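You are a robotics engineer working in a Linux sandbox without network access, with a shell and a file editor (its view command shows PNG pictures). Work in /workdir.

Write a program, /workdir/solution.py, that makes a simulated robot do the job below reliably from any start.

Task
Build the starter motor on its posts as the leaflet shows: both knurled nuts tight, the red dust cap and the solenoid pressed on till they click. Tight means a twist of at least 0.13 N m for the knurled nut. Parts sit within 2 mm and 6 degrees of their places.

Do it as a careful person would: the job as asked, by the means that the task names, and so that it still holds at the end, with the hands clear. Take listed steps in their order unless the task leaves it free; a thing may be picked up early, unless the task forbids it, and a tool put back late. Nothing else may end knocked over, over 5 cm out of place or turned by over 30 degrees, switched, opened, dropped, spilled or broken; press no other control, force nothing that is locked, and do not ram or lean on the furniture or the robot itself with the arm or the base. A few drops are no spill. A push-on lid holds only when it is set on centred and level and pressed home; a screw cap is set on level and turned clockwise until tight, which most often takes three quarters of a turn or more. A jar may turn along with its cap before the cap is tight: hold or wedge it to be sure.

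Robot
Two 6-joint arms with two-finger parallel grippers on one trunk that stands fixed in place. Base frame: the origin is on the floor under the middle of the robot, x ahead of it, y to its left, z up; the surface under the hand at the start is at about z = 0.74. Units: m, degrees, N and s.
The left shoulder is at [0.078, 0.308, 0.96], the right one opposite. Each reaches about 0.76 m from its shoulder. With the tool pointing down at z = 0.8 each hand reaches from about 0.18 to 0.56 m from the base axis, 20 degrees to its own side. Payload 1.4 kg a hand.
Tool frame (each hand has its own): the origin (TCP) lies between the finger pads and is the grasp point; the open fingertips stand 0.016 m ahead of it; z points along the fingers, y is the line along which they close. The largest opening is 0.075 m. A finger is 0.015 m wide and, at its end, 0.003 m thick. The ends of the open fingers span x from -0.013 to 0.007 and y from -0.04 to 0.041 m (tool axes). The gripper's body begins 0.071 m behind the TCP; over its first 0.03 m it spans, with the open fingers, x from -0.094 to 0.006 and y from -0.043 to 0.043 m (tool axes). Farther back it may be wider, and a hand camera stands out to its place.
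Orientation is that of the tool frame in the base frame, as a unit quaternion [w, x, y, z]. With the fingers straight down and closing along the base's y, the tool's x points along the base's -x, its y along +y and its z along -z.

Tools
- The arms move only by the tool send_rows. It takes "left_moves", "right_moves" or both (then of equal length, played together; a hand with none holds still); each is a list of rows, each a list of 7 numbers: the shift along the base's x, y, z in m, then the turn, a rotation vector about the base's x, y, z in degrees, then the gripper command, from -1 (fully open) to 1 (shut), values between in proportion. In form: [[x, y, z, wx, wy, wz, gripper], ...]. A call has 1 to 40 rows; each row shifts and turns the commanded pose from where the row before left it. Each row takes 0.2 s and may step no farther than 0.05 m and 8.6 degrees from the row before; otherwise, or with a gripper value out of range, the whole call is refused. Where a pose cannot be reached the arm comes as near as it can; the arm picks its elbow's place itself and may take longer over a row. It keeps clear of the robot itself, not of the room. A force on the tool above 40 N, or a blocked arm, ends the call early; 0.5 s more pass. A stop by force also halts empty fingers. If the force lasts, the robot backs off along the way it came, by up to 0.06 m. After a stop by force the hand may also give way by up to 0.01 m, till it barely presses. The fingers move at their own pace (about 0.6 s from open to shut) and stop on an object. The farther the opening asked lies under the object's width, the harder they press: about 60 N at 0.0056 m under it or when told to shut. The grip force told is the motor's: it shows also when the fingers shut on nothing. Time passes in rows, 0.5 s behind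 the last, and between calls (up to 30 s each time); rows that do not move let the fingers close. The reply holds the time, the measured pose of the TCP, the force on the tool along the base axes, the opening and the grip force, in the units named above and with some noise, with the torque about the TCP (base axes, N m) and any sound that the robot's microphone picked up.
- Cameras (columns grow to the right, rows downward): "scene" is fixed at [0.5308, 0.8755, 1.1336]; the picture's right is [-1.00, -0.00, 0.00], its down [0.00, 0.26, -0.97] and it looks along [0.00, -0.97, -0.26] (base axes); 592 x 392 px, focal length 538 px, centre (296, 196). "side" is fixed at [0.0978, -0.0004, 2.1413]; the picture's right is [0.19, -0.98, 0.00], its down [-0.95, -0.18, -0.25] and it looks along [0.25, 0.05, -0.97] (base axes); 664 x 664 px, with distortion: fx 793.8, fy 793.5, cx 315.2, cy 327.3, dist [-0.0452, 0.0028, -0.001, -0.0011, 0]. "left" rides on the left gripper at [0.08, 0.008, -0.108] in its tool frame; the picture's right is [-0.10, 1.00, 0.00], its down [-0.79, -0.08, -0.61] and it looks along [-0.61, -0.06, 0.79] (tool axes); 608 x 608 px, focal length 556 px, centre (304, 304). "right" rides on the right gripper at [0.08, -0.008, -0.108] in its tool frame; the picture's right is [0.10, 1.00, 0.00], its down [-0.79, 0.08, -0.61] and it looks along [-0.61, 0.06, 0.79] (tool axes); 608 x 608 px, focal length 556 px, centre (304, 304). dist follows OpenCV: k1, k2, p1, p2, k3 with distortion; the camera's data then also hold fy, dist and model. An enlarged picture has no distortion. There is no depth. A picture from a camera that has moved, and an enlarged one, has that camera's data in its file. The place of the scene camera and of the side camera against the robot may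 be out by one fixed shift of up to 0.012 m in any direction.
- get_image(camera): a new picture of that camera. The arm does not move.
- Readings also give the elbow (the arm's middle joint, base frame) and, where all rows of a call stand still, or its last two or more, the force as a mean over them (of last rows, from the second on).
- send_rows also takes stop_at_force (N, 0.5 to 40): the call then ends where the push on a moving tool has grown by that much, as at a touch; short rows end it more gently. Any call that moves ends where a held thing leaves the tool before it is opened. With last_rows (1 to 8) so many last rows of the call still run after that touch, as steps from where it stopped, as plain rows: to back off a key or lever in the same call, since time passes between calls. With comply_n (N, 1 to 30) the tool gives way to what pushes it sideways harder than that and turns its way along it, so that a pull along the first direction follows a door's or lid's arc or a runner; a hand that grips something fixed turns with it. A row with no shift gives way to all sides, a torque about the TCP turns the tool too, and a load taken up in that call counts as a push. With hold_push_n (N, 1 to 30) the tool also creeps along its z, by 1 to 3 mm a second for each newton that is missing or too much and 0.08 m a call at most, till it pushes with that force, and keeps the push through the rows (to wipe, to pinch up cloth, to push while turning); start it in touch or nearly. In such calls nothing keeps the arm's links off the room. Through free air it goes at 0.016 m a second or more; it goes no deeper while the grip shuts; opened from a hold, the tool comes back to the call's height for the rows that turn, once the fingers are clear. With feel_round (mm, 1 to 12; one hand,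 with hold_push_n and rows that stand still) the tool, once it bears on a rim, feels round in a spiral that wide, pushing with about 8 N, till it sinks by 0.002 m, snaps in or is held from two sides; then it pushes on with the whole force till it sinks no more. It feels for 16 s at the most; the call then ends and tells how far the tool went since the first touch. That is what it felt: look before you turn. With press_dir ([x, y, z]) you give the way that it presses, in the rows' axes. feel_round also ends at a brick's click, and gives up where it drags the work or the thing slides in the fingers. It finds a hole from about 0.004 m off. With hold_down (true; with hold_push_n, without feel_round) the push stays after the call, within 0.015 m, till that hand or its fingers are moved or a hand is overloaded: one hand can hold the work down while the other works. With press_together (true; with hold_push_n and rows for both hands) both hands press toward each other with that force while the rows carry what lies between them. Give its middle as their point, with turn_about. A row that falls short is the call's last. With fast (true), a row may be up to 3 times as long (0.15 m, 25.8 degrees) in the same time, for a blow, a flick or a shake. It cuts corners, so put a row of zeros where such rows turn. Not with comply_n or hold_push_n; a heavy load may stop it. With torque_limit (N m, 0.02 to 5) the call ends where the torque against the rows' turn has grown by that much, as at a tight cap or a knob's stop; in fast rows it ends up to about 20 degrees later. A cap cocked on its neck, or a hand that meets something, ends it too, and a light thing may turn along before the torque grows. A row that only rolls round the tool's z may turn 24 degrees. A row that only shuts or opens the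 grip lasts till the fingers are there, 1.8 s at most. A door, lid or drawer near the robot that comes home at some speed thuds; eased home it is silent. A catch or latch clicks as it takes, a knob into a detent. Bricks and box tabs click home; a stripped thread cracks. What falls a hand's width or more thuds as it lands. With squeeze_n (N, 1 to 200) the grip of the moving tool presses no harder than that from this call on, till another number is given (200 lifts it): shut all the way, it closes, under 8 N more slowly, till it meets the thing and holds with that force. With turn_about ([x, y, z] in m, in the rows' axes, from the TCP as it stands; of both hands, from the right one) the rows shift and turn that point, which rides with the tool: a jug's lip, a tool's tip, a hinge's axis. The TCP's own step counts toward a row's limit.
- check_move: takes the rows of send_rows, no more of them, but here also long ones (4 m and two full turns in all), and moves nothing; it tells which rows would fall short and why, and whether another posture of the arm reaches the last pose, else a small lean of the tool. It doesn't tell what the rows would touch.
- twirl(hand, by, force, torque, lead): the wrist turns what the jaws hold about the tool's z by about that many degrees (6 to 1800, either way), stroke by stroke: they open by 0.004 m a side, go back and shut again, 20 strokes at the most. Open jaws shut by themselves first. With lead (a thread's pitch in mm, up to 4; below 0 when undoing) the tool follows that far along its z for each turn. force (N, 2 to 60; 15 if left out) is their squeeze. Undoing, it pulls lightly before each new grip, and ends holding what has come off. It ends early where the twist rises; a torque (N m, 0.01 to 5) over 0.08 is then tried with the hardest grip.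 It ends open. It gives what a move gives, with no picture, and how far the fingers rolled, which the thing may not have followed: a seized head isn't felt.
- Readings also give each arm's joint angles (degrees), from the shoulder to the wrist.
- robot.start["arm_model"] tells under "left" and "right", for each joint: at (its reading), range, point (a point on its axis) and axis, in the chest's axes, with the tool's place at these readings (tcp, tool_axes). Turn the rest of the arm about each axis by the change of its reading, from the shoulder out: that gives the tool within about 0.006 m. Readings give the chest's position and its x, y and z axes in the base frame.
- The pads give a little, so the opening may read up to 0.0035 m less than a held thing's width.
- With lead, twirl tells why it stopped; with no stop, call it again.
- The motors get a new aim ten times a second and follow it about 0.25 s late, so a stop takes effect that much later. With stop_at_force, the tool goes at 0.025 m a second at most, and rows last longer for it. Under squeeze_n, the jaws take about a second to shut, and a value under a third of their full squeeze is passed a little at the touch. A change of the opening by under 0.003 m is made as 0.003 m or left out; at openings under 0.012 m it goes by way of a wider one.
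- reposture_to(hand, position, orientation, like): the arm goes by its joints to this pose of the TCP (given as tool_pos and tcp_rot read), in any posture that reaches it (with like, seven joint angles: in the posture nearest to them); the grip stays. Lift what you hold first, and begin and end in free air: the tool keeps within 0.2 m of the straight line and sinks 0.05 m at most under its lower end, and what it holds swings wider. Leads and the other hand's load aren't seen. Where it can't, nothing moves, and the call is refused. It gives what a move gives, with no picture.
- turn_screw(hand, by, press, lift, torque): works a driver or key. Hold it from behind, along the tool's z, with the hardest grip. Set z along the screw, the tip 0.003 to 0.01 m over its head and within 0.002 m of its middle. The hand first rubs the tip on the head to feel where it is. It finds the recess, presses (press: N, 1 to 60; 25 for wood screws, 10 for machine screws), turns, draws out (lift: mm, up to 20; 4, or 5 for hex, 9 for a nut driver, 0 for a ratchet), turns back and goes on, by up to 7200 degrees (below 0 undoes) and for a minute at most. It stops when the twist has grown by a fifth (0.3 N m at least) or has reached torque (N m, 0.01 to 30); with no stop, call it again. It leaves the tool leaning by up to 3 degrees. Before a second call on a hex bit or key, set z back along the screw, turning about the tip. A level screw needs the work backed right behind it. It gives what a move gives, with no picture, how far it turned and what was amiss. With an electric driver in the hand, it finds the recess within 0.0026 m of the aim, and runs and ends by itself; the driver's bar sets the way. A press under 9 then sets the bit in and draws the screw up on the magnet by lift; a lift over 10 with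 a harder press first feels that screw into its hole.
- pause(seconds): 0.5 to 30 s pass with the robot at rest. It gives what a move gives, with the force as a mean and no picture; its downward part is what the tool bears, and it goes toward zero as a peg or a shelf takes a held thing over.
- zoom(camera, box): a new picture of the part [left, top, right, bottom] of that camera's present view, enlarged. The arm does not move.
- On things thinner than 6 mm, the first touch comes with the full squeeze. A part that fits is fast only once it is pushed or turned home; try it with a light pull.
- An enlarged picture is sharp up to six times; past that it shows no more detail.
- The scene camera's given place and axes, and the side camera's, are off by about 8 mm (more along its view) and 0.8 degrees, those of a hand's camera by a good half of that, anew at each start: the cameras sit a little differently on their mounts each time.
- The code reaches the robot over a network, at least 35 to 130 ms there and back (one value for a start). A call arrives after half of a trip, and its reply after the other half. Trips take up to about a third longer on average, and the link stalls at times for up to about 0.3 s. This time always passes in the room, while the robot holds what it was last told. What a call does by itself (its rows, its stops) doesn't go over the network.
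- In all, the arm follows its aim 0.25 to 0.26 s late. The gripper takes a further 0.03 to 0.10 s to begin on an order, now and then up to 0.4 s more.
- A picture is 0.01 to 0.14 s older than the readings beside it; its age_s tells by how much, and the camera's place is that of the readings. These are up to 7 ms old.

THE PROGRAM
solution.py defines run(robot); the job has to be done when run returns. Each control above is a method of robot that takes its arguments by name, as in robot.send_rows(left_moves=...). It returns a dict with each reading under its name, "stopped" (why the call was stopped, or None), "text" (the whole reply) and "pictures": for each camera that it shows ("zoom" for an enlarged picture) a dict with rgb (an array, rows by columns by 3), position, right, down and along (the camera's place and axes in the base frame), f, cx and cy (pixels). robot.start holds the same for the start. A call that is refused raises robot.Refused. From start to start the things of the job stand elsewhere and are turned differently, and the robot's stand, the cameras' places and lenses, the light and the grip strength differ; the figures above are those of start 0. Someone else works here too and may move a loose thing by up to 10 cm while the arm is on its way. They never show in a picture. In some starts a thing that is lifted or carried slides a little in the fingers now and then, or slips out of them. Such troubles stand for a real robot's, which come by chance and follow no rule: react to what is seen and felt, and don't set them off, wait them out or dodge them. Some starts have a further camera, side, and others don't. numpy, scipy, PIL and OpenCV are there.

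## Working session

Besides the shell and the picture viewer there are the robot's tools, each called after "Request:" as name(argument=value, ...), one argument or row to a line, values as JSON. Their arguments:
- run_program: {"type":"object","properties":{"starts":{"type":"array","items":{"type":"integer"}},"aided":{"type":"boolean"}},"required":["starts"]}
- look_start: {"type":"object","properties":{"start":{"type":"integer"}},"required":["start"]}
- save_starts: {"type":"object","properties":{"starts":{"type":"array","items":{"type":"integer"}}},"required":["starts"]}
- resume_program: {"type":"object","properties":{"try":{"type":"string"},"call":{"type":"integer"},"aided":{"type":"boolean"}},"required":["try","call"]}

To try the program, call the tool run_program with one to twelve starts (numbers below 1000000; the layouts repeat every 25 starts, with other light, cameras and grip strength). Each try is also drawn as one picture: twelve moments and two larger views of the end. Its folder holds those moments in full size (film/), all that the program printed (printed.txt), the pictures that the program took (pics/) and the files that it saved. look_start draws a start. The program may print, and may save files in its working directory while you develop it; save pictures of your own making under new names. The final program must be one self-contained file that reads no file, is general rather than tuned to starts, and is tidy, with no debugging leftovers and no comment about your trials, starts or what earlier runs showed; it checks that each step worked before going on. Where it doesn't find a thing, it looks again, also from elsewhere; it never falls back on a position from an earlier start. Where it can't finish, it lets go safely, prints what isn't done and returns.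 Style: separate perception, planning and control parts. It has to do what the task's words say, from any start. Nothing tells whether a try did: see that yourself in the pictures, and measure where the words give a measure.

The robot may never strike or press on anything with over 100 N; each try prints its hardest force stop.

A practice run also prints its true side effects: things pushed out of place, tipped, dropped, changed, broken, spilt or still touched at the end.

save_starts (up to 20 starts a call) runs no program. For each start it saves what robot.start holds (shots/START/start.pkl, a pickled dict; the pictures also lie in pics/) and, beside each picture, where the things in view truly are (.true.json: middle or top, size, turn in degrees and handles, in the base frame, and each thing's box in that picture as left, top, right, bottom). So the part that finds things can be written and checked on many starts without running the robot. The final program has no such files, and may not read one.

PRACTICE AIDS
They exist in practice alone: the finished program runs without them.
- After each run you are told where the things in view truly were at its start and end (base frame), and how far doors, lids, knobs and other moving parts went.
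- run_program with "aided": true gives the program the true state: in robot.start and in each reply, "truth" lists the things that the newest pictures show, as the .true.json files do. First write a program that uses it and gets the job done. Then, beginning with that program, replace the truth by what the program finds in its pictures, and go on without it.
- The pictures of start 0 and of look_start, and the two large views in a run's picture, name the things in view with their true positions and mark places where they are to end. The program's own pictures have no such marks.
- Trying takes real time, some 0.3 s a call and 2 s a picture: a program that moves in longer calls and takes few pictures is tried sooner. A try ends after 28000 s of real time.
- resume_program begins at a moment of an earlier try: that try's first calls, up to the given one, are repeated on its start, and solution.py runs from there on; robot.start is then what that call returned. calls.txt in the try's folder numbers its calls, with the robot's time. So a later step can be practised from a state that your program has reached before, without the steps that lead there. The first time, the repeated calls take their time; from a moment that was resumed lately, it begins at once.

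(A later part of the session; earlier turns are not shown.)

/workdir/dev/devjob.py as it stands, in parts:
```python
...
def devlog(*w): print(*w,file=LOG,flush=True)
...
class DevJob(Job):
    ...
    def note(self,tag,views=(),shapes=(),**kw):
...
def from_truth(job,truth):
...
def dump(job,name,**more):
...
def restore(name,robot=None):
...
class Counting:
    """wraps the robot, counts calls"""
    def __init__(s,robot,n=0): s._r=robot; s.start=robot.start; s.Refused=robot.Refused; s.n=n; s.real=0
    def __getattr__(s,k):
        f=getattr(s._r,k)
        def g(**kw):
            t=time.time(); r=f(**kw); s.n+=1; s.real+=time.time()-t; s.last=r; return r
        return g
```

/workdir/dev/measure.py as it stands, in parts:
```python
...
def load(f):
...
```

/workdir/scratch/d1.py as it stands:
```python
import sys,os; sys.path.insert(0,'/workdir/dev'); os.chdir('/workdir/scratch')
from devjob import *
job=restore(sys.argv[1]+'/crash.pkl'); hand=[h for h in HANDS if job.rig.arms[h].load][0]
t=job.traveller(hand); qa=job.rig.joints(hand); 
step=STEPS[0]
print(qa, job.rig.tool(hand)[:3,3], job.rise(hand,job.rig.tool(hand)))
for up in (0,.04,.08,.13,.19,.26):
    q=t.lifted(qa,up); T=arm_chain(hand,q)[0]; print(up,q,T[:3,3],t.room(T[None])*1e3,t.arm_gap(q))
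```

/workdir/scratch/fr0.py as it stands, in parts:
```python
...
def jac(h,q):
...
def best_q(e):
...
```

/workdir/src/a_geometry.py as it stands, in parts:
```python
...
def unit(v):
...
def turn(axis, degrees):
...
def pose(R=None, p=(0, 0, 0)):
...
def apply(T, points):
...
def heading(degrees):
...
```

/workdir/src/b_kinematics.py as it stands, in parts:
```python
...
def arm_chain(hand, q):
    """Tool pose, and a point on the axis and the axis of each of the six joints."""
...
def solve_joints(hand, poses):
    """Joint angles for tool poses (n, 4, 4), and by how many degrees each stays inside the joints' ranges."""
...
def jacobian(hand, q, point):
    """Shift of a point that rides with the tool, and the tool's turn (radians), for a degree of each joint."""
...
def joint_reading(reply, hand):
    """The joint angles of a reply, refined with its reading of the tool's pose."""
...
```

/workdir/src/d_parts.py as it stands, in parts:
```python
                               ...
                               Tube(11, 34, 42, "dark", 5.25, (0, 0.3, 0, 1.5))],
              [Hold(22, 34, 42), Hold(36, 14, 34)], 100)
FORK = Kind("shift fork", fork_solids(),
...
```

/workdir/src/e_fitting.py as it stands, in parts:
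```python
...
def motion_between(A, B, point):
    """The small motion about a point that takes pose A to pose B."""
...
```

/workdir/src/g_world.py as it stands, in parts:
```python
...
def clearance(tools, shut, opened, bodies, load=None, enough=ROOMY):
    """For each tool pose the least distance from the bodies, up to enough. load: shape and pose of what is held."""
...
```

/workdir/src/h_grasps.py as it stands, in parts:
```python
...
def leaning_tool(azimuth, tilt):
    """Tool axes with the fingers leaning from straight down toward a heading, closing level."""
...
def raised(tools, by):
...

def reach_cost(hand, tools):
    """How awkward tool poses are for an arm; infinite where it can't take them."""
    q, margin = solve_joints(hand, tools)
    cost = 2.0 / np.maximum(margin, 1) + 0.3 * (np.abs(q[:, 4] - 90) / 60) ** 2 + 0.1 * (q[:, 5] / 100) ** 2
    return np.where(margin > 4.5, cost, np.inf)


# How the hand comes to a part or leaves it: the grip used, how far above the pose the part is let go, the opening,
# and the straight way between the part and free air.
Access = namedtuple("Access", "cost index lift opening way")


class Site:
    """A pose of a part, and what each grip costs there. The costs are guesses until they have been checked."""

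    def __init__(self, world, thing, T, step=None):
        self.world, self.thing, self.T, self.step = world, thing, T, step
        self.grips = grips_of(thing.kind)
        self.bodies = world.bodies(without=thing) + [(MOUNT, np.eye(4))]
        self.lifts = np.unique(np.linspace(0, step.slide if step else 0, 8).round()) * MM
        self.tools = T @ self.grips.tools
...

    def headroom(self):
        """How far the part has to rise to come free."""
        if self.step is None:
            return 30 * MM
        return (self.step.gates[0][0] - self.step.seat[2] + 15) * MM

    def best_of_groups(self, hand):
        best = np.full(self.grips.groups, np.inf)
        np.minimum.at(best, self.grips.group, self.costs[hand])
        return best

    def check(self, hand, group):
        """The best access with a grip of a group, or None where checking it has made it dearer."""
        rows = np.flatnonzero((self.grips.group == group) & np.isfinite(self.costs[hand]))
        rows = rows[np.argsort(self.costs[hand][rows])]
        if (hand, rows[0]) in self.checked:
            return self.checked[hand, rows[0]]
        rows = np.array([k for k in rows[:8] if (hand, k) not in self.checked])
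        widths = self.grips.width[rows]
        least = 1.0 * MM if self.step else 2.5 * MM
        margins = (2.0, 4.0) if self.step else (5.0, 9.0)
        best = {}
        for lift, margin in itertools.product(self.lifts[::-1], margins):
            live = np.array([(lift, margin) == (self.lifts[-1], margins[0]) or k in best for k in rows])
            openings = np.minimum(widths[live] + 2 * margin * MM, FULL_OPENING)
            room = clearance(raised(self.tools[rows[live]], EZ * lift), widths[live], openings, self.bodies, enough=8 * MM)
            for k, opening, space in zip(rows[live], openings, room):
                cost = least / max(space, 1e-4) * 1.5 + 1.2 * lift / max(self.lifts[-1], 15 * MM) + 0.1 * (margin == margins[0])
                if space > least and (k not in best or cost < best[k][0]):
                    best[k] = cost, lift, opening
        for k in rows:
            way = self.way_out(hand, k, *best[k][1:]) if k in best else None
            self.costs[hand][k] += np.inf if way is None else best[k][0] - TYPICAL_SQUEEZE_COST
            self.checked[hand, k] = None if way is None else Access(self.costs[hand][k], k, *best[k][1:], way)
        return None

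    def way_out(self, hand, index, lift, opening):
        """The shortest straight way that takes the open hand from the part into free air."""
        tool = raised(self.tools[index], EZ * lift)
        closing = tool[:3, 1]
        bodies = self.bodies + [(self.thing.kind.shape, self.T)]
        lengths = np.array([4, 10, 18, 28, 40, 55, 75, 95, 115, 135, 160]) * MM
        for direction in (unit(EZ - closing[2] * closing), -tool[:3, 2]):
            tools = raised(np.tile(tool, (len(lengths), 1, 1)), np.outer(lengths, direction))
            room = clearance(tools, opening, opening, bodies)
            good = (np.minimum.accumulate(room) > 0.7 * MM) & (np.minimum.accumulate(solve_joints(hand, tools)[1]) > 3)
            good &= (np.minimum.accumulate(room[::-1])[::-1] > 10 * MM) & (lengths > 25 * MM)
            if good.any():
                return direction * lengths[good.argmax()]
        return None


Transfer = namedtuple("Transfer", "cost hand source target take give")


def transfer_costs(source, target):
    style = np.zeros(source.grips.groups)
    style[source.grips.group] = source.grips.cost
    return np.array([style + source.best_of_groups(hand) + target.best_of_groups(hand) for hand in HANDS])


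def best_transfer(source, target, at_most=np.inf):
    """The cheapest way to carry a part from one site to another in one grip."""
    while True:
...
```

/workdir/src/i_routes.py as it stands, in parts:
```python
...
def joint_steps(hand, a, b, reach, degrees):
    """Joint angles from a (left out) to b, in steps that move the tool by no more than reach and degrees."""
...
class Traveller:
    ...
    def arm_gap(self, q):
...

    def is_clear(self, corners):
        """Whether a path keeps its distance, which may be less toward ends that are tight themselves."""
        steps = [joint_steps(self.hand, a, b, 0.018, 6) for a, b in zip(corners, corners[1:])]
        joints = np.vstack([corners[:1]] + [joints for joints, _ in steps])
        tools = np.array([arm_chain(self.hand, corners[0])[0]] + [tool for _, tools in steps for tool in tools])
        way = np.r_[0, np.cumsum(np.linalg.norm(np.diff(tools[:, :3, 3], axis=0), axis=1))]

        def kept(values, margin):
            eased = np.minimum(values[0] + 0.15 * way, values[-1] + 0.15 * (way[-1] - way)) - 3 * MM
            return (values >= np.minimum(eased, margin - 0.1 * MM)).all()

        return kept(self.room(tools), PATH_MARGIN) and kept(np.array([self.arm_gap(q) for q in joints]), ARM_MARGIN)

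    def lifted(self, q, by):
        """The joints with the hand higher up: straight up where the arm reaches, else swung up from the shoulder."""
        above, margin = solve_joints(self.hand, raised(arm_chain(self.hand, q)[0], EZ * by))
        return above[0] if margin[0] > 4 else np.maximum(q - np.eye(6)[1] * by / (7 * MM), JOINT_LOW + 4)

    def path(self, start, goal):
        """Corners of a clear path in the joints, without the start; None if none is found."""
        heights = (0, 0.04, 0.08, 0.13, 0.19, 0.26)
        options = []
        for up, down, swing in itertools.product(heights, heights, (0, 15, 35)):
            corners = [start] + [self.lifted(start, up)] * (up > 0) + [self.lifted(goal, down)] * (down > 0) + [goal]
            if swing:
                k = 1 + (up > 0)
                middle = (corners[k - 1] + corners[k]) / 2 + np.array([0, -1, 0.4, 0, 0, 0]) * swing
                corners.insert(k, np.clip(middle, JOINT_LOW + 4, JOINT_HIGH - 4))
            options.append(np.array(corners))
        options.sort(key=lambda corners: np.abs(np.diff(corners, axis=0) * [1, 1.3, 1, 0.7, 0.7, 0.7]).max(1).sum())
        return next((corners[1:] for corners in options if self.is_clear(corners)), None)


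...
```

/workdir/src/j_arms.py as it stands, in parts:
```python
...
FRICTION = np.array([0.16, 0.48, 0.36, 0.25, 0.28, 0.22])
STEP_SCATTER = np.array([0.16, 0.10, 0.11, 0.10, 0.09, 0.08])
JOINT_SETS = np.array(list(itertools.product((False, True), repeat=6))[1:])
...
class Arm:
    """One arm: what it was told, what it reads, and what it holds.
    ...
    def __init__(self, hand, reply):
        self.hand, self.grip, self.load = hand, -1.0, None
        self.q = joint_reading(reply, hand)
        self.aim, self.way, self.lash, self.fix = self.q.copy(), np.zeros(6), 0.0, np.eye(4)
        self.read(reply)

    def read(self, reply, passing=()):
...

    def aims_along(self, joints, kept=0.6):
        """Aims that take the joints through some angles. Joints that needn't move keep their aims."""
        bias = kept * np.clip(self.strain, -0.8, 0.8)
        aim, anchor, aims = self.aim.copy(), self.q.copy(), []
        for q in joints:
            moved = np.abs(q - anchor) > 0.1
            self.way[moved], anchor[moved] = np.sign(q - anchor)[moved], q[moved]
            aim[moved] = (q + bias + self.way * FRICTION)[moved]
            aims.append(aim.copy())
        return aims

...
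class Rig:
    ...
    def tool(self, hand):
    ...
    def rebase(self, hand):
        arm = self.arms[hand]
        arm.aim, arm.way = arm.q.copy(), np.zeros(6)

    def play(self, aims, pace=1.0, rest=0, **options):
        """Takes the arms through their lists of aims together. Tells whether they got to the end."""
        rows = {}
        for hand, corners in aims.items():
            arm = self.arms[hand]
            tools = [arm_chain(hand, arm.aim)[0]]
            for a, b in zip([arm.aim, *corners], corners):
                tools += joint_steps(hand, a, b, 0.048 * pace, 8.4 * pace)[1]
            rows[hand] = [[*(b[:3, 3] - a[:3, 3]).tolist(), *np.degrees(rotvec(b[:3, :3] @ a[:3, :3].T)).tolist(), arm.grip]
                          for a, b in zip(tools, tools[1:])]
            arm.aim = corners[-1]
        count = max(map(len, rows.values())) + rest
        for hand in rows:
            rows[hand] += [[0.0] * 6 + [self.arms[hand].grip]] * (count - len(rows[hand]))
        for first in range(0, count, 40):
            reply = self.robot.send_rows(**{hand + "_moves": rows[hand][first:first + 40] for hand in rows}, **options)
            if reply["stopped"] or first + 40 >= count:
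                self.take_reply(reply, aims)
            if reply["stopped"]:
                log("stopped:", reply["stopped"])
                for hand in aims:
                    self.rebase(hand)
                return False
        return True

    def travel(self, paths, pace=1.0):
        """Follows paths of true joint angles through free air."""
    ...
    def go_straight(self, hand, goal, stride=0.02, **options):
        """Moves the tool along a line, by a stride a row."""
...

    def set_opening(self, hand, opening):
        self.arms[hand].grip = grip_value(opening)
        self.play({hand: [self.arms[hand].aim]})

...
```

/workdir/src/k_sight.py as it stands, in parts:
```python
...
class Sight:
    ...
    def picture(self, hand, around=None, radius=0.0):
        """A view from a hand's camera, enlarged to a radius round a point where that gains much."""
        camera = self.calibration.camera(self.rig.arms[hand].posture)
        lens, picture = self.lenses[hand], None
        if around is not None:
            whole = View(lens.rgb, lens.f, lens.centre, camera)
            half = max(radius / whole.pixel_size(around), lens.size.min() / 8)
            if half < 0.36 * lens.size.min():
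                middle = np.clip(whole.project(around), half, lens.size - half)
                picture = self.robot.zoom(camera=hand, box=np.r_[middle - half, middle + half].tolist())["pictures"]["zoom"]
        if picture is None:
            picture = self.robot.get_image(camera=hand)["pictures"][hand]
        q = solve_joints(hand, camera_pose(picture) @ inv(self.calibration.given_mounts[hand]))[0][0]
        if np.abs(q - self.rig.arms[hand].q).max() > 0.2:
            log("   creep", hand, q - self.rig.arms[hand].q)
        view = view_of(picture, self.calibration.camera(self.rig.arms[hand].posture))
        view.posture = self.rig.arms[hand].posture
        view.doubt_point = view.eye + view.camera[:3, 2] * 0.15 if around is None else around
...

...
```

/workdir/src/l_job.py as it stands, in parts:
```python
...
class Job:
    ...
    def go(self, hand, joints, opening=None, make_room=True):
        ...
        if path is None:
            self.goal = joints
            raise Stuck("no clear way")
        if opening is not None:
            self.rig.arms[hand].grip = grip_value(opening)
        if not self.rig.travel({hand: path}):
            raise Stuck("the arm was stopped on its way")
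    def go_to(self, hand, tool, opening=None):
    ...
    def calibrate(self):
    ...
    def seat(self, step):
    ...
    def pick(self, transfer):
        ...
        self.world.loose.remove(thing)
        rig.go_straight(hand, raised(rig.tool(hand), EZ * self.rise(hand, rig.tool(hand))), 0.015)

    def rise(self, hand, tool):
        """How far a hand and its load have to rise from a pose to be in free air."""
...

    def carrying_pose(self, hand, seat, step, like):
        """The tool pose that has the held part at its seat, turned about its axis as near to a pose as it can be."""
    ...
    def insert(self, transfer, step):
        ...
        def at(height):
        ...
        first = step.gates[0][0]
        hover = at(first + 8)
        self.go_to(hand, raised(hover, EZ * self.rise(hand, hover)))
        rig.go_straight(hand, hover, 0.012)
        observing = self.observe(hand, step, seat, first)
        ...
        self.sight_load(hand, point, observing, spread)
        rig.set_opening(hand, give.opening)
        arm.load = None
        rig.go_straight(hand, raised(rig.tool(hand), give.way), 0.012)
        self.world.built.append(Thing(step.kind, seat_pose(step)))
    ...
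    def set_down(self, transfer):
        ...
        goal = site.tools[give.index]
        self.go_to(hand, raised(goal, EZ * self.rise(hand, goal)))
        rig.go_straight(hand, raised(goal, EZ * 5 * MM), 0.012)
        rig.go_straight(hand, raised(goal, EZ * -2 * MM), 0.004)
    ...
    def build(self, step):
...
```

```bash
cd /workdir; cat >> scratch/d1.py <<'E'
T=arm_chain(hand,qa)[0]; print(job.rig.tool(hand)[:3,3]*1e3,T[:3,3]*1e3, job.rig.arms[hand].strain)
for b in t.bodies: print(apply(b[1],b[0].middle), clearance(np.array([raised(T,EZ*z*MM) for z in (-30,-20,-10,0,5,10,20)]),*t.widths,[b],t.load,PATH_MARGIN)*1e3)
E
python scratch/d1.py /workdir/runs/016_start12 | tail -19; head -20 runs/016_start12/notes.txt
```

```text
0.26 [29.21 17.17 78.27 -9.98 85.82 -1.87] [ 0.57 -0.    1.22] [22.] 0.37874003417647245
[608.28  17.96 825.35] [608.05  18.67 826.03] [-0.13 -1.42 -0.41 -2.02 -0.21 -0.06]
[0.42 0.03 0.84] [22. 22. 22. 22. 22. 22. 22.]
[0.6  0.1  0.76] [22. 22. 22. 22. 22. 22. 22.]
[0.33 0.31 0.76] [22. 22. 22. 22. 22. 22. 22.]
[ 0.46 -0.09  0.79] [ 7.11  0.01 -2.96 -0.73  2.15  5.77 12.41]
[ 0.65 -0.07  0.74] [22. 22. 22. 22. 22. 22. 22.]
[0.58 0.04 0.76] [13.57 13.4  15.1  21.61 22.   22.   22.  ]
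[ 0.28 -0.09  0.74] [22. 22. 22. 22. 22. 22. 22.]
[0.64 0.17 0.75] [22. 22. 22. 22. 22. 22. 22.]
[0.29 0.14 0.79] [22. 22. 22. 22. 22. 22. 22.]
[0.55 0.27 0.79] [22. 22. 22. 22. 22. 22. 22.]
[0.4  0.15 0.76] [22. 22. 22. 22. 22. 22. 22.]
[0.44 0.31 0.76] [22. 22. 22. 22. 22. 22. 22.]
[ 0.3  -0.27  0.76] [22. 22. 22. 22. 22. 22. 22.]
[ 0.56 -0.14  0.76] [22. 22. 22. 22. 22. 22. 22.]
[ 0.51 -0.1   0.76] [15.71 22.   22.   22.   22.   22.   22.  ]
[ 0.28 -0.18  0.75] [22. 22. 22. 22. 22. 22. 22.]
[0.06 0.   0.9 ] [22. 22. 22. 22. 22. 22. 22.]
fingers left True
fingers right True
housing left 0.8 1474.0
   creep left [ 0.03  0.06 -0.14  0.23 -0.06  0.03]
housing left 0.78 1673.0
housing left 0.81 1455.0
housing right 0.76 1498.0
   creep right [-0.11  0.19 -0.31  0.19 -0.02 -0.19]
housing right 0.8 1666.0
housing right 0.78 1480.0
[  0.17  -0.07   0.68   0.25   0.44  -1.28  -0.     1.75  -0.18   1.84   0.15   0.14   0.12   0.52  -0.21   0.83  -0.29   0.92  -0.05  -0.12   5.43   2.17  -2.77  -0.     0.04   0.11 423.94  56.93
 751.49   0.68]
STEP 0 call 14 real 21 in calls 18
== pinion drive right cost 2.9 tilt 60 lift 0.013000000000000001 direct t 24.2
   creep right [ 0.05 -0.3   0.47 -0.24  0.07  0.03]
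  1 31.6 pick score [0.67] n [236] moved [-0.63  3.7   0.29  0.07  0.24 -0.07]
  2 34.6 at grip miss [-0.3  -0.43  0.   -0.46  0.63  0.22]
  3 36.0 shut width 0.0212 miss [-2.07 -1.02 -1.78 -0.92  1.05  0.22]
Traceback (most recent call last):
  File "solution.py", line 9, in run
```

View /workdir/runs/016_start12/film.png

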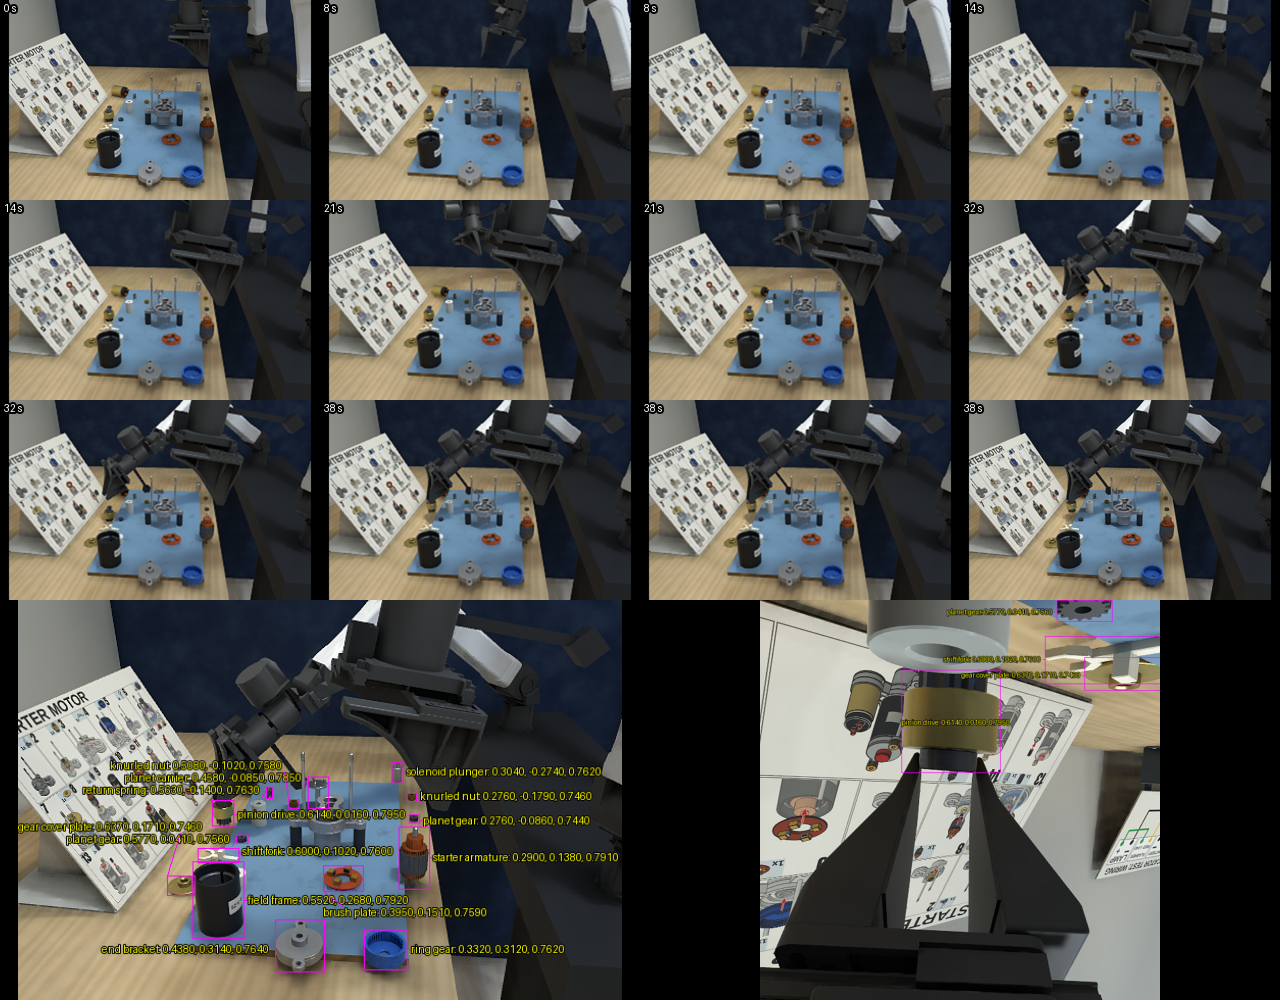

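```bash
cd /workdir; cat runs/016_start12/calls.txt | tail -9 | cut -c1-400; python - <<'E'
import sys,os; sys.path.insert(0,'/workdir/dev'); os.chdir('/workdir/scratch')
from devjob import *
job=restore('/workdir/runs/016_start12/crash.pkl'); print(job.rig.reply['text']); a=job.rig.arms['right']; print(a.aim,a.q,a.way); print(arm_chain('right',a.aim)[0][:3,3]*1e3,arm_chain('right',a.q)[0][:3,3]*1e3)
E
ls runs/016_start12/film
```

```text
13 24.2 s send_rows
14 24.2 s get_image
15 31.6 s send_rows
16 31.6 s zoom
17 33.1 s send_rows
18 33.9 s send_rows
19 34.6 s send_rows
20 36.0 s send_rows
21 37.6 s send_rows
t: 37.6
left_tool_pos: [0.3042, 0.4205, 1.0421]
left_tcp_rot: [0.097, -0.102, 0.99, 0.007]
left_wrist_force: [0.3, -1.0, -0.6]
left_torque: [0.02, -0.05, 0.02]
left_width: 0.075
left_grasp_force: 0.1
left_joint angles: [-25.9, 1.0, 0.0, 88.4, 79.8, 86.9, -13.8]
left_elbow: [0.0821, 0.3109, 1.224]
right_tool_pos: [0.6119, 0.0173, 0.8287]
right_tcp_rot: [0.46, -0.251, 0.838, 0.15]
right_wrist_force: [-1.2, -0.9, -4.0]
right_torque: [0.02, -0.07, 0.02]
right_width: 0.0212
right_grasp_force: 39.1
right_joint angles: [28.7, 54.5, 0.0, 77.4, -9.7, 84.9, -1.8]
right_elbow: [0.2658, -0.187, 1.1131]
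right joints allow a turn about the tool's z of: [120.0, -110.0]
chest position: [-0.0001, 0.0, 0.9601]
chest axes: [[1.0, 0.0, 0.0], [0.0, 1.0, 0.0], [0.0, 0.0, 1.0]]
[ 28.72  52.63  76.67 -11.46  84.97  -1.65] [28.69 54.53 77.44 -9.69 84.9  -1.81] [ 1. -1. -1.  1.  1.  1.]
[622.66  23.46 860.57] [611.93  17.33 828.72]
00_0s.png
01_8s.png
02_8s.png
03_14s.png
04_14s.png
05_21s.png
06_21s.png
07_32s.png
08_32s.png
09_38s.png
10_38s.png
11_38s.png
```

```bash
cd /workdir; cat scratch/fr0.py | head -40; python - <<'E'
import sys,os; sys.path.insert(0,'/workdir/dev'); os.chdir('/workdir/scratch')
from devjob import *
job=restore('/workdir/runs/016_start12/crash.pkl'); r=job.rig.reply
for h in HANDS:
    a=job.rig.arms[h]; T=arm_chain(h,a.q)[0]; J=jacobian(h,a.q,T[:3,3])*180/np.pi
    tau=J.T@np.r_[r[h+'_wrist_force'],r[h+'_torque']]; print(tau,a.aim-a.q,tau/np.radians(a.q-a.aim))
E
```

```text
import sys; sys.path.insert(0,'/workdir/dev')
from measure import *
def jac(h,q):
    T,P,A=arm_chain(h,q); return T,np.vstack([np.cross(A,T[:3,3]-P).T,A.T])*math.pi/180,P,A
def best_q(e):
    h=e['hand']; q=np.array(e['q'],float); T,J,P,A=jac(h,q)
    r=np.r_[np.zeros(6),(e['tool'][:3,3]-T[:3,3])/1e-4,rotvec(e['tool'][:3,:3]@T[:3,:3].T)/1e-3]
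    M=np.vstack([np.eye(6)/0.04,J[:3]/1e-4,J[3:]/1e-3]); x=np.linalg.lstsq(M,r,rcond=None)[0]
    return q+x,r-M@x
def torques(h,q):
    T,P,A=arm_chain(h,q); ms=[(1.5,(P[1]+P[2])/2,2),(1.0,(P[2]+P[3])/2,3),(0.4,P[4],4),(0.8,apply(T,[-.035,0,-.11]),6)]
    t=np.zeros(6)
    for m,c,n in ms: t[:n]+=-9.81*m*np.cross(A[:n],c-P[:n])[:,2]
    return t
if __name__=='__main__':
  for s in (2,3):
    H,log=pickle.load(open(f'runs/010_start{s}/log.pkl','rb'))
    for h in HANDS:
        L=[e for e in log if e['hand']==h]; Q,R=map(np.array,zip(*[best_q(e) for e in L])); A=np.array([e['aim'] for e in L]); kind=np.array([e['kind'] for e in L]); tq=np.array([torques(h,q) for q in Q])
        dq=np.diff(Q,axis=0,prepend=Q[:1]); lag=A-Q
        print(s,h,'resid',R.std(0).round(1),'still move',dq[kind=='still'].std(0))
        for j in range(6):
            k=(kind=='small')&(abs(dq[:,j])>0.1); X=np.c_[np.ones(k.sum()),np.sign(dq[k,j]),tq[k,j]]; x=np.linalg.lstsq(X,lag[k,j],rcond=None)[0]; r=lag[k,j]-X@x
            kb=np.roll(kind=='big',1); sb=np.sign(np.roll(dq[:,j],1))[kb]; rb=(lag[kb,j]-x[0]-x[2]*tq[kb,j])*sb/x[1]
            print('  j',j,'n',k.sum(),'b,d,g',x,'res %.3f'%r.std(),'after big: %.2f+-%.2f'%(rb.mean(),rb.std()),'corr size %.2f'%np.corrcoef(r*X[:,1],abs(dq[k,j]))[0,1],'corr load %.2f'%np.corrcoef(r*X[:,1],abs(tq[k,j])+1e-9*np.arange(k.sum()))[0,1])
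[ 0.26  0.08  0.13 -0.01 -0.17  0.06] [ 0.07 -0.04 -0.88  0.73 -0.19  0.03] [-201.01  111.36    8.14    0.86  -53.25 -105.31]
[-0.1   2.59  1.96  0.89  0.04 -0.04] [ 0.03 -1.9  -0.77 -1.77  0.07  0.16] [206.66  78.21 146.02  28.83 -32.4   13.04]
```

```bash
cd /workdir; python - <<'E'
import sys; sys.path.insert(0,'scratch')
from fr0 import *
np.set_printoptions(precision=2,suppress=True,linewidth=200)
for s in (2,3):
    H,log=pickle.load(open(f'runs/010_start{s}/log.pkl','rb')); print(log[0].keys())
    for h in HANDS:
        L=[e for e in log if e['hand']==h]; Q=np.array([best_q(e)[0] for e in L]); A=np.array([e['aim'] for e in L])
        try: tau=np.array([(jac(h,q)[1]*180/np.pi).T@np.r_[e['force'],e['torque']] for q,e in zip(Q,L)])
        except KeyError as x: print(x); break
        for j in range(6):
            X=np.c_[np.ones(len(Q)),np.radians(Q-A)[:,j]]; x=np.linalg.lstsq(X,tau[:,j],rcond=None)[0]; print(s,h,j,x,(tau[:,j]-X@x).std().round(3))
E
```

```text
dict_keys(['hand', 'kind', 'aim', 'q', 'tool', 'elbow', 'force', 't', 'stopped'])
'torque'
dict_keys(['hand', 'kind', 'aim', 'q', 'tool', 'elbow', 'force', 't', 'stopped'])
'torque'
```

```bash
cd /workdir; python - <<'E'
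s=open('dev/devjob.py').read()
s=s.replace("s.n=n; s.real=0\n","s.n=n; s.real=0; s.log=[]; s.job=None\n")
s=s.replace("s.last=r; return r","s.last=r\n            s.log.append(dict(n=s.n,call=k,kw=kw,reply={a:b for a,b in r.items() if a not in('pictures','truth')},aims=s.job and {h:(a.aim.copy(),a.way.copy()) for h,a in s.job.rig.arms.items()}))\n            return r")
open('dev/devjob.py','w').write(s)
E
cat > solution.py <<'E'
import sys; sys.path.insert(0,'/workdir/dev')
from devjob import *
def run(robot):
    robot=Counting(robot,14); job=restore('/workdir/runs/016_start12/s0.pkl',robot); robot.job=job; rig=job.rig; views=[]
    try:
        for hand,spot,az,tilt,side in (('right',(.39,-.16),30,50,0),('right',(.39,-.16),30,10,35),('right',(.39,-.16),30,0,0)):
            R=turn(heading(az),side)@leaning_tool(az,tilt); T=pose(R,np.r_[spot,job.world.board_top+.006]-R@EZ*.016)
            job.go_to(hand,raised(T,EZ*.05),0.0); rig.go_straight(hand,T,.015,rest=2); a=rig.arms[hand]; base=a.aim.copy()
            J=jacobian(hand,a.q,T[:3,3]+R@EZ*.016)*180/np.pi
            for F in (0,2,4,7,10,14,7,0):
                rig.play({hand:[base+np.degrees(J[2]*-F/np.array([80,80,120,29,29,13]))]},.4,rest=3); devlog(F,a.aim-a.q,rig.reply[hand+'_wrist_force'],(rig.tool(hand)[:3,3]-T[:3,3])*1e3)
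            rig.go_straight(hand,raised(T,EZ*.06),.015)
    except Exception:
        devlog(traceback.format_exc())
    pickle.dump(robot.log,open('log.pkl','wb'))
E
```

```text
(no output)
```

Request:
resume_program(
  try="016_start12",
  call=14,
)

```text
start 12: the program ran to its end; ended at 74 s after 33 calls; force stops 0; side effects: none; picture: runs/017_start12/film.png
truly, at the start (base frame, m): pinion drive middle [0.624, 0.023, 0.761], turned -26.0 degrees; shift fork middle [0.6, 0.102, 0.76], turned 170.0 degrees; ring gear middle [0.332, 0.312, 0.762], turned 48.0 degrees; planet carrier middle [0.458, -0.085, 0.785], turned -14.0 degrees; planet gear middle [0.65, -0.07, 0.744], turned -172.0 degrees; planet gear middle [0.577, 0.041, 0.756], turned 63.0 degrees; planet gear middle [0.276, -0.086, 0.744], turned 23.0 degrees; gear cover plate middle [0.637, 0.171, 0.746], turned -16.0 degrees; starter armature middle [0.29, 0.138, 0.791], turned 11.0 degrees; field frame middle [0.552, 0.268, 0.792], turned -90.0 degrees; brush plate middle [0.395, 0.151, 0.759], turned -155.0 degrees; end bracket middle [0.438, 0.314, 0.764], turned -174.0 degrees; solenoid plunger middle [0.304, -0.274, 0.762], turned -178.0 degrees; return spring middle [0.563, -0.14, 0.763], turned -96.0 degrees; knurled nut middle [0.508, -0.102, 0.758], turned -40.0 degrees; knurled nut middle [0.276, -0.179, 0.746], turned 28.0 degrees
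truly, at the end (base frame, m): pinion drive middle [0.624, 0.023, 0.761], turned -26.0 degrees; shift fork middle [0.6, 0.102, 0.76], turned 170.0 degrees; ring gear middle [0.332, 0.312, 0.762], turned 48.0 degrees; planet carrier middle [0.458, -0.085, 0.785], turned -14.0 degrees; planet gear middle [0.65, -0.07, 0.744], turned -172.0 degrees; planet gear middle [0.577, 0.041, 0.756], turned 63.0 degrees; planet gear middle [0.276, -0.086, 0.744], turned 23.0 degrees; gear cover plate middle [0.637, 0.171, 0.746], turned -16.0 degrees; starter armature middle [0.29, 0.138, 0.791], turned 11.0 degrees; field frame middle [0.552, 0.268, 0.792], turned -90.0 degrees; brush plate middle [0.395, 0.151, 0.759], turned -155.0 degrees; end bracket middle [0.438, 0.314, 0.764], turned -174.0 degrees; solenoid plunger middle [0.304, -0.274, 0.762], turned -178.0 degrees; return spring middle [0.563, -0.14, 0.763], turned -96.0 degrees; knurled nut middle [0.508, -0.102, 0.758], turned -40.0 degrees; knurled nut middle [0.276, -0.179, 0.746], turned 28.0 degrees
```

```bash
cd /workdir; cat runs/017_start12/notes.txt; cat > scratch/kp.py <<'E'
import sys,os; sys.path.insert(0,'/workdir/dev'); os.chdir('/workdir/scratch')
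from devjob import *
for f in sys.argv[1:]:
  L=pickle.load(open('/workdir/'+f+'/log.pkl','rb'))
  for h in HANDS:
    L2=[e for e in L if e['call']=='send_rows' and h+'_moves' in e['kw'] and not e['reply']['stopped']]
    if len(L2)<5: continue
    Q=np.array([joint_reading(e['reply'],h) for e in L2]); A=np.array([e['aims'][h][0] for e in L2])
    tau=np.array([(jacobian(h,q,arm_chain(h,q)[0][:3,3])*180/np.pi).T@np.r_[e['reply'][h+'_wrist_force'],e['reply'][h+'_torque']] for q,e in zip(Q,L2)])
    ok=np.abs(Q-A).max(1)<15
    for j in range(6):
        X=np.c_[np.ones(len(Q)),np.radians(Q-A)[:,j]][ok]; x=np.linalg.lstsq(X,tau[ok,j],rcond=None)[0]; print(f,h,j,x,(tau[ok,j]-X@x).std().round(3),tau[ok,j].std().round(2))
E
python scratch/kp.py runs/017_start12
```

```text
0 [ 0.46  0.38 -0.07 -0.22  0.54  0.49] [0.8, -0.4, 2.9] [-2.28 -0.08 -0.1 ]
2 [0.23 0.5  0.09 0.75 0.19 0.16] [-0.4, -1.3, 2.4] [-2.99  0.1  -1.59]
4 [0.42 0.78 0.3  1.79 0.45 0.25] [-0.2, -0.1, 4.1] [-2.31 -0.17 -1.68]
7 [0.25 1.   0.62 3.66 0.44 0.07] [-1.9, -1.0, 5.3] [-1.5   0.98 -2.16]
10 [ 0.09  1.41  0.89  5.24  0.35 -0.07] [0.8, -0.8, 6.1] [-1.29  1.62 -2.59]
14 [0.02 2.22 1.35 6.63 0.47 0.04] [-0.4, -0.8, 8.2] [-1.42  1.96 -3.08]
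7 [-0.04  0.7   0.78  4.15  0.31 -0.06] [-1.0, -0.3, 1.9] [-0.42  2.94 -1.97]
0 [ 0.08 -0.21  0.01  0.5   0.15 -0.13] [-0.1, 0.6, -2.5] [-2.02  1.85 -1.25]
0 [-0.3   0.84  0.03 -0.18 -0.74 -0.64] [-0.3, 0.3, 1.7] [-0.71 -0.16  0.14]
2 [-0.09  0.51  0.05 -0.24 -0.33 -0.  ] [-1.0, 0.2, 1.7] [-2.72 -2.18 -5.21]
4 [-0.11  0.95  0.19 -0.43  0.03 -0.29] [0.1, 0.9, 2.3] [-2.64 -2.05 -5.36]
7 [-0.06  1.53  0.47 -0.84  0.71 -0.5 ] [-2.4, 0.5, 5.1] [-2.57 -2.2  -5.69]
10 [ 0.06  2.16  0.49 -0.95  1.81 -0.77] [1.0, 0.0, 6.1] [-2.86 -1.7  -6.  ]
14 [ 0.04  2.99  0.74 -1.33  2.64 -1.2 ] [-0.6, -0.3, 9.5] [-2.97 -1.46 -6.61]
7 [ 0.02  1.38  0.37 -0.72  1.46 -0.5 ] [-1.1, -0.7, 5.5] [-3.23 -0.83 -5.74]
0 [ 0.05 -0.13 -0.09 -0.03  0.25  0.15] [1.3, -0.4, -0.3] [-3.35 -0.59 -4.69]
0 [ 0.1   1.1  -0.38  0.08  0.11  0.12] [0.5, -0.1, 1.1] [-1.02 -0.68  2.29]
2 [ 0.03  1.08 -0.44  0.11  0.12  0.09] [0.6, 0.3, 0.5] [-3.26 -1.17 -1.46]
4 [ 0.01  0.94 -0.27 -0.04  0.11  0.12] [-1.5, -0.2, 1.6] [-5.02 -1.81 -5.07]
7 [-0.04  1.44 -0.18 -0.02  0.12  0.09] [-1.1, -0.5, 3.3] [-5.77 -1.76 -7.05]
10 [ 0.03  2.1   0.08 -0.27  0.09  0.07] [-1.2, 0.0, 5.0] [-5.58 -2.16 -7.37]
14 [-0.03  2.63  1.02 -1.22  0.06  0.04] [-0.3, -0.4, 9.2] [-5.55 -1.81 -7.74]
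7 [-0.09  1.01  0.58 -0.82 -0.02  0.01] [1.4, 0.1, 3.6] [-5.38 -1.6  -6.8 ]
0 [-0.13 -0.61 -0.   -0.22 -0.07 -0.03] [1.3, 0.4, -1.2] [-5.34 -1.48 -6.39]
runs/017_start12 right 0 [ 0.05 25.46] 0.218 0.24
runs/017_start12 right 1 [-0.03 52.49] 0.472 1.02
runs/017_start12 right 2 [-0.18 51.6 ] 0.44 0.6
runs/017_start12 right 3 [ 0.08 10.5 ] 0.336 0.47
runs/017_start12 right 4 [-0.03 11.25] 0.157 0.2
runs/017_start12 right 5 [ 0.01 11.02] 0.049 0.09
```

```bash
cd /workdir; python - <<'E'
def sub(f,a,b,n=1):
    s=open(f).read(); assert s.count(a)>=1,(f,a); open(f,'w').write(s.replace(a,b))
open('tools/sub.py','w').write('''def sub(f,a,b):
    f='/workdir/'+f if '/' in f else '/workdir/src/'+[x for x in __import__('os').listdir('/workdir/src') if x.startswith(f+'_')][0]
    s=open(f).read(); assert s.count(a)==1,(f,s.count(a),a); open(f,'w').write(s.replace(a,b))
def between(f,a,z,b):
    f='/workdir/'+f if '/' in f else '/workdir/src/'+[x for x in __import__('os').listdir('/workdir/src') if x.startswith(f+'_')][0]
    s=open(f).read(); assert s.count(a)==1,(f,s.count(a),a); i=s.index(a); j=s.index(z,i+1) if z else len(s); open(f,'w').write(s[:i]+b+s[j:])
''')
import sys; sys.path.insert(0,'tools'); from sub import *
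# load model
sub('j','''STEP_SCATTER =''','''STIFFNESS = np.radians([75, 70, 75, 10.5, 10.5, 10.5])
STEP_SCATTER =''')
sub('j','''        self.aim, self.way, self.lash, self.fix = self.q.copy(), np.zeros(6), 0.0, np.eye(4)
''','''        self.aim, self.told, self.way = self.q.copy(), self.q.copy(), np.zeros(6)
        self.lash, self.fix, self.weight = 0.0, np.eye(4), 0.0
''')
sub('j','''    def aims_along(self''','''    def give(self, q, force):
        """By how many degrees the joints give way to a force on the middle of what the hand holds."""
        point = apply(arm_chain(self.hand, q)[0], self.load.middle if self.load else EZ * 0.01)
        return np.degrees(force @ jacobian(self.hand, q, point)[:3]) / STIFFNESS

    def order_for(self, aim):
        return aim + self.give(aim, EZ * self.weight)

    def aims_along(self''')
sub('j','''        arm.aim, arm.way = arm.q.copy(), np.zeros(6)
''','''        arm.told, arm.aim, arm.way = arm.q.copy(), arm.q - arm.give(arm.q, EZ * arm.weight), np.zeros(6)
''')
sub('j','''            tools = [arm_chain(hand, arm.aim)[0]]
            for a, b in zip([arm.aim, *corners], corners):
''','''            tools, orders = [arm_chain(hand, arm.told)[0]], [arm.order_for(aim) for aim in corners]
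            for a, b in zip([arm.told, *orders], orders):
''')
sub('j','''            arm.aim = corners[-1]
''','''            arm.aim, arm.told = corners[-1], orders[-1]
''')
sub('j','''    def set_opening(self''','''    def let_go(self, hand, opening):
        self.arms[hand].weight, self.arms[hand].load = 0.0, None
        self.set_opening(hand, opening)

    def set_opening(self''')
# ways
between('h','# How the hand comes','class Site','''# How the hand comes to a part or leaves it: the grip used, how far above the pose the part is let go, the opening,
# the straight way of the open hand into free air, and that of the hand with the part once it has lifted it free.
Access = namedtuple("Access", "cost index lift opening way carry")


''')
between('h','    def headroom(self)','    def best_of_groups','''    def headroom(self):
        """How far the part has to rise to come free."""
        if self.step is None:
            return 10 * MM if self.thing.kind.stands or self.T[2, 2] < 0.9 else 40 * MM
        return (self.step.gates[0][0] - self.step.seat[2] + 12) * MM

''')
between('h','''        for k in rows:
            way =''','''Transfer = named''','''        for k in rows:
            ways = self.ways_out(hand, k, *best[k][1:]) if k in best else None
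            self.costs[hand][k] += np.inf if ways is None else best[k][0] - TYPICAL_SQUEEZE_COST
            self.checked[hand, k] = None if ways is None else Access(self.costs[hand][k], k, *best[k][1:], *ways)
        return None

    def ways_out(self, hand, index, lift, opening):
        """The ways into free air of the open hand and of the hand with the part, or None."""
        tool, width, shape = self.tools[index], self.grips.width[index], self.thing.kind.shape
        way = way_out(hand, raised(tool, EZ * lift), opening, self.bodies + [(shape, self.T)])
        rising = raised_along(tool, np.outer(np.linspace(lift, self.headroom(), 6)[1:], EZ))
        if way is None or clearance(rising, width, width, self.bodies, enough=2 * MM).min() < 0.8 * MM:
            return None
        carry = way_out(hand, rising[-1], width, self.bodies, (shape, inv(self.grips.tools[index])))
        return None if carry is None else (way, carry)


def way_out(hand, tool, opening, bodies, load=None):
    """The shortest straight way that takes a hand into free air: up, or back along its fingers."""
    closing, back = tool[:3, 1], -tool[:3, 2]
    lengths = np.array([4, 10, 18, 28, 40, 55, 70, 85, 100, 120, 140, 160]) * MM
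    for direction in (unit(EZ - closing[2] * closing), back, unit(back + EZ)):
        tools = raised_along(tool, np.outer(lengths, direction))
        room = clearance(tools, opening, opening, bodies, load)
        good = np.minimum.accumulate(room) > (2.5 if load else 0.7) * MM
        good &= np.minimum.accumulate(solve_joints(hand, tools)[1]) > 3
        good &= (np.minimum.accumulate(room[::-1])[::-1] > 11 * MM) & (lengths > 25 * MM)
        if good.any():
            return direction * lengths[good.argmax()]
    return None


''')
sub('h','''def reach_cost(''','''def raised_along(tool, shifts):
    return raised(np.tile(tool, (len(shifts), 1, 1)), shifts)


def reach_cost(''')
between('i','    def is_clear(self','    def lifted(','''    def margin_of(self, corners):
        """The share of the wanted distance that a path keeps; less is wanted toward ends that are tight themselves."""
        steps = [joint_steps(self.hand, a, b, 0.018, 6) for a, b in zip(corners, corners[1:])]
        joints = np.vstack([corners[:1]] + [joints for joints, _ in steps])
        tools = np.array([arm_chain(self.hand, corners[0])[0]] + [tool for _, tools in steps for tool in tools])
        way = np.r_[0, np.cumsum(np.linalg.norm(np.diff(tools[:, :3, 3], axis=0), axis=1))]

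        def kept(values, margin):
            eased = np.minimum(values[0] + 0.15 * way, values[-1] + 0.15 * (way[-1] - way)) - 3 * MM
            return np.where(values < eased, values / margin, 1).min()

        share = kept(self.room(tools), PATH_MARGIN)
        return min(share, kept(np.array([self.arm_gap(q) for q in joints]), ARM_MARGIN)) if share > 0.3 else share

''')
sub('i','''        """Corners of a clear path in the joints, without the start; None if none is found."""''','''        """Corners of a clear path in the joints, without the start, and the pace for it; None if none is found."""''')
sub('i','''        return next((corners[1:] for corners in options if self.is_clear(corners)), None)
''','''        best, most = None, 0.35
        for corners in options:
            share = self.margin_of(corners)
            if share > 0.99:
                return corners[1:], 1.0
            if share > most + 0.05:
                best, most = (corners[1:], 0.5), share
        return best
''')
sub('l','''            self.goal = joints
''','')
sub('l','''self.rig.travel({hand: path})''','''self.rig.travel({hand: path[0]}, path[1])''')
between('l','''        rig.go_straight(hand, raised(rig.tool(hand), EZ * self.rise''','    def carrying_pose','''        arm.weight = thing.kind.grams * 9.81e-3
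        lifted = raised(rig.tool(hand), EZ * transfer.source.headroom())
        rig.go_straight(hand, lifted, 0.008)
        self.note("lifted", miss=motion_between(rig.tool(hand), lifted, lifted[:3, 3]), grams=self.weigh(hand))
        rig.go_straight(hand, raised(lifted, take.carry), 0.015)
        self.note("out", grams=self.weigh(hand))

    def weigh(self, hand):
        arm = self.rig.arms[hand]
        give = arm.give(arm.q, EZ)
        return round((arm.weight - give @ arm.strain / (give @ give + 1e-9) * -1 * -1) / 9.81e-3), round(1 / np.linalg.norm(give), 2)

''')
sub('l','''        hover = at(first + 8)
        self.go_to(hand, raised(hover, EZ * self.rise(hand, hover)))
''','''        hover = at(first + 12)
        self.go_to(hand, raised(hover, give.carry))
        self.note("above", grams=self.weigh(hand))
''')
sub('l','''        rig.set_opening(hand, give.opening)
        arm.load = None
        rig.go_straight(hand, raised(rig.tool(hand), give.way), 0.012)''','''        rig.let_go(hand, give.opening)
        rig.go_straight(hand, raised(rig.tool(hand), give.way), 0.012)''')
sub('l','''        self.go_to(hand, raised(goal, EZ * self.rise(hand, goal)))
''','''        self.go_to(hand, raised(goal, EZ * site.headroom() + give.carry))
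        rig.go_straight(hand, raised(goal, EZ * site.headroom()), 0.012)
''')
sub('l','''        rig.set_opening(hand, give.opening)
        arm.load = None
''','''        rig.let_go(hand, give.opening)
''')
sub('l',"(arm.weight - give @ arm.strain / (give @ give + 1e-9) * -1 * -1)","(arm.weight + give @ arm.strain / (give @ give + 1e-9))")
sub('d','''[Hold(22, 34, 42), Hold(36, 14, 34)], 100)''','''[Hold(22, 34, 42), Hold(36, 14, 34)], 160)''')
sub('k','''            log("   creep", hand, q - self.rig.arms[hand].q)
''','''            log("   creep", hand, q - self.rig.arms[hand].q, joint_reading(self.robot.pause(seconds=0.5), hand) - self.rig.arms[hand].q)
''')
E
cat > solution.py <<'E'
import sys; sys.path.insert(0,'/workdir/dev')
from devjob import *
def run(robot):
    drive(robot,None,0,4)
E
cat >> dev/devjob.py <<'E'
def drive(robot,state,first,last):
    """state: None (from the start) or a run folder whose s{first}.pkl is restored"""
    t0=time.time(); robot=Counting(robot)
    if state: job=restore(f'/workdir/runs/{state}/s{first}.pkl',robot); robot.n=job.saved['call']
    else: job=DevJob(robot)
    robot.job=job
    try:
        if not state: job.calibrate(); from_truth(job,robot.start['truth'])
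        for i in range(first,last+1):
            dump(job,f's{i}.pkl',call=robot.n); devlog('STEP',i,'call',robot.n,'real %.0f in calls %.0f'%(time.time()-t0,robot.real))
            if i<last: job.build(STEPS[i])
    except Exception:
        devlog(traceback.format_exc()); dump(job,'crash.pkl',call=robot.n)
    pickle.dump(robot.log,open('log.pkl','wb'))
E
```

```text
(no output)
```

Request:
run_program(
  starts=[12],
  aided=true,
)

```text
start 12: the program ran to its end; ended at 33 s after 18 calls; force stops 0; side effects: none; picture: runs/018_start12/film.png
truly, at the start (base frame, m): pinion drive middle [0.624, 0.023, 0.761], turned -26.0 degrees; shift fork middle [0.6, 0.102, 0.76], turned 170.0 degrees; ring gear middle [0.332, 0.312, 0.762], turned 48.0 degrees; planet carrier middle [0.458, -0.085, 0.785], turned -14.0 degrees; planet gear middle [0.65, -0.07, 0.744], turned -172.0 degrees; planet gear middle [0.577, 0.041, 0.756], turned 63.0 degrees; planet gear middle [0.276, -0.086, 0.744], turned 23.0 degrees; gear cover plate middle [0.637, 0.171, 0.746], turned -16.0 degrees; starter armature middle [0.29, 0.138, 0.791], turned 11.0 degrees; field frame middle [0.552, 0.268, 0.792], turned -90.0 degrees; brush plate middle [0.395, 0.151, 0.759], turned -155.0 degrees; end bracket middle [0.438, 0.314, 0.764], turned -174.0 degrees; solenoid plunger middle [0.304, -0.274, 0.762], turned -178.0 degrees; return spring middle [0.563, -0.14, 0.763], turned -96.0 degrees; knurled nut middle [0.508, -0.102, 0.758], turned -40.0 degrees; knurled nut middle [0.276, -0.179, 0.746], turned 28.0 degrees
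truly, at the end (base frame, m): pinion drive middle [0.624, 0.023, 0.761], turned -26.0 degrees; shift fork middle [0.6, 0.102, 0.76], turned 170.0 degrees; ring gear middle [0.332, 0.312, 0.762], turned 48.0 degrees; planet carrier middle [0.458, -0.085, 0.785], turned -14.0 degrees; planet gear middle [0.65, -0.07, 0.744], turned -172.0 degrees; planet gear middle [0.577, 0.041, 0.756], turned 63.0 degrees; planet gear middle [0.276, -0.086, 0.744], turned 23.0 degrees; gear cover plate middle [0.637, 0.171, 0.746], turned -16.0 degrees; starter armature middle [0.29, 0.138, 0.791], turned 11.0 degrees; field frame middle [0.552, 0.268, 0.792], turned -90.0 degrees; brush plate middle [0.395, 0.151, 0.759], turned -155.0 degrees; end bracket middle [0.438, 0.314, 0.764], turned -174.0 degrees; solenoid plunger middle [0.304, -0.274, 0.762], turned -178.0 degrees; return spring middle [0.563, -0.14, 0.763], turned -96.0 degrees; knurled nut middle [0.508, -0.102, 0.758], turned -40.0 degrees; knurled nut middle [0.276, -0.179, 0.746], turned 28.0 degrees
```

```bash
cd /workdir; cat runs/018_start12/notes.txt | tail -22; ls runs/018_start12/n
```

```text
housing left 0.82 1445.0
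housing right 0.76 1493.0
   creep right [-0.06  0.11 -0.24  0.2  -0.02 -0.13] [-0.01  0.   -0.01 -0.01 -0.    0.  ]
housing right 0.8 1668.0
housing right 0.77 1483.0
[  0.32  -0.05   0.63   0.29   0.51  -1.14  -0.     1.77  -0.22   1.86   0.13   0.13   0.13   0.54  -0.42   1.09  -0.36   0.93  -0.11  -0.1    5.45   2.22  -2.77   0.02   0.03   0.11 423.53  56.16
 751.53   0.69]
STEP 0 call 15 real 20 in calls 17
== pinion drive right cost 3.1 tilt 60 lift 0.013000000000000001 direct t 24.9
   creep right [ 0.01 -0.25  0.37 -0.2   0.01  0.06] [-0.02  0.    0.01  0.   -0.02  0.  ]
  1 31.8 pick score [0.] n [0] moved [ 0.  0.  0. -0.  0.  0.]
Traceback (most recent call last):
  File "/workdir/dev/devjob.py", line 69, in drive
    if i<last: job.build(STEPS[i])
               ~~~~~~~~~^^^^^^^^^^
  File "/workdir/src/l_job.py", line 261, in build
    self.pick(transfer)
    ~~~~~~~~~^^^^^^^^^^
  File "/workdir/src/l_job.py", line 115, in pick
    raise Stuck("the part is not where it was")
l_job.Stuck: the part is not where it was

001_pick.jpg
```

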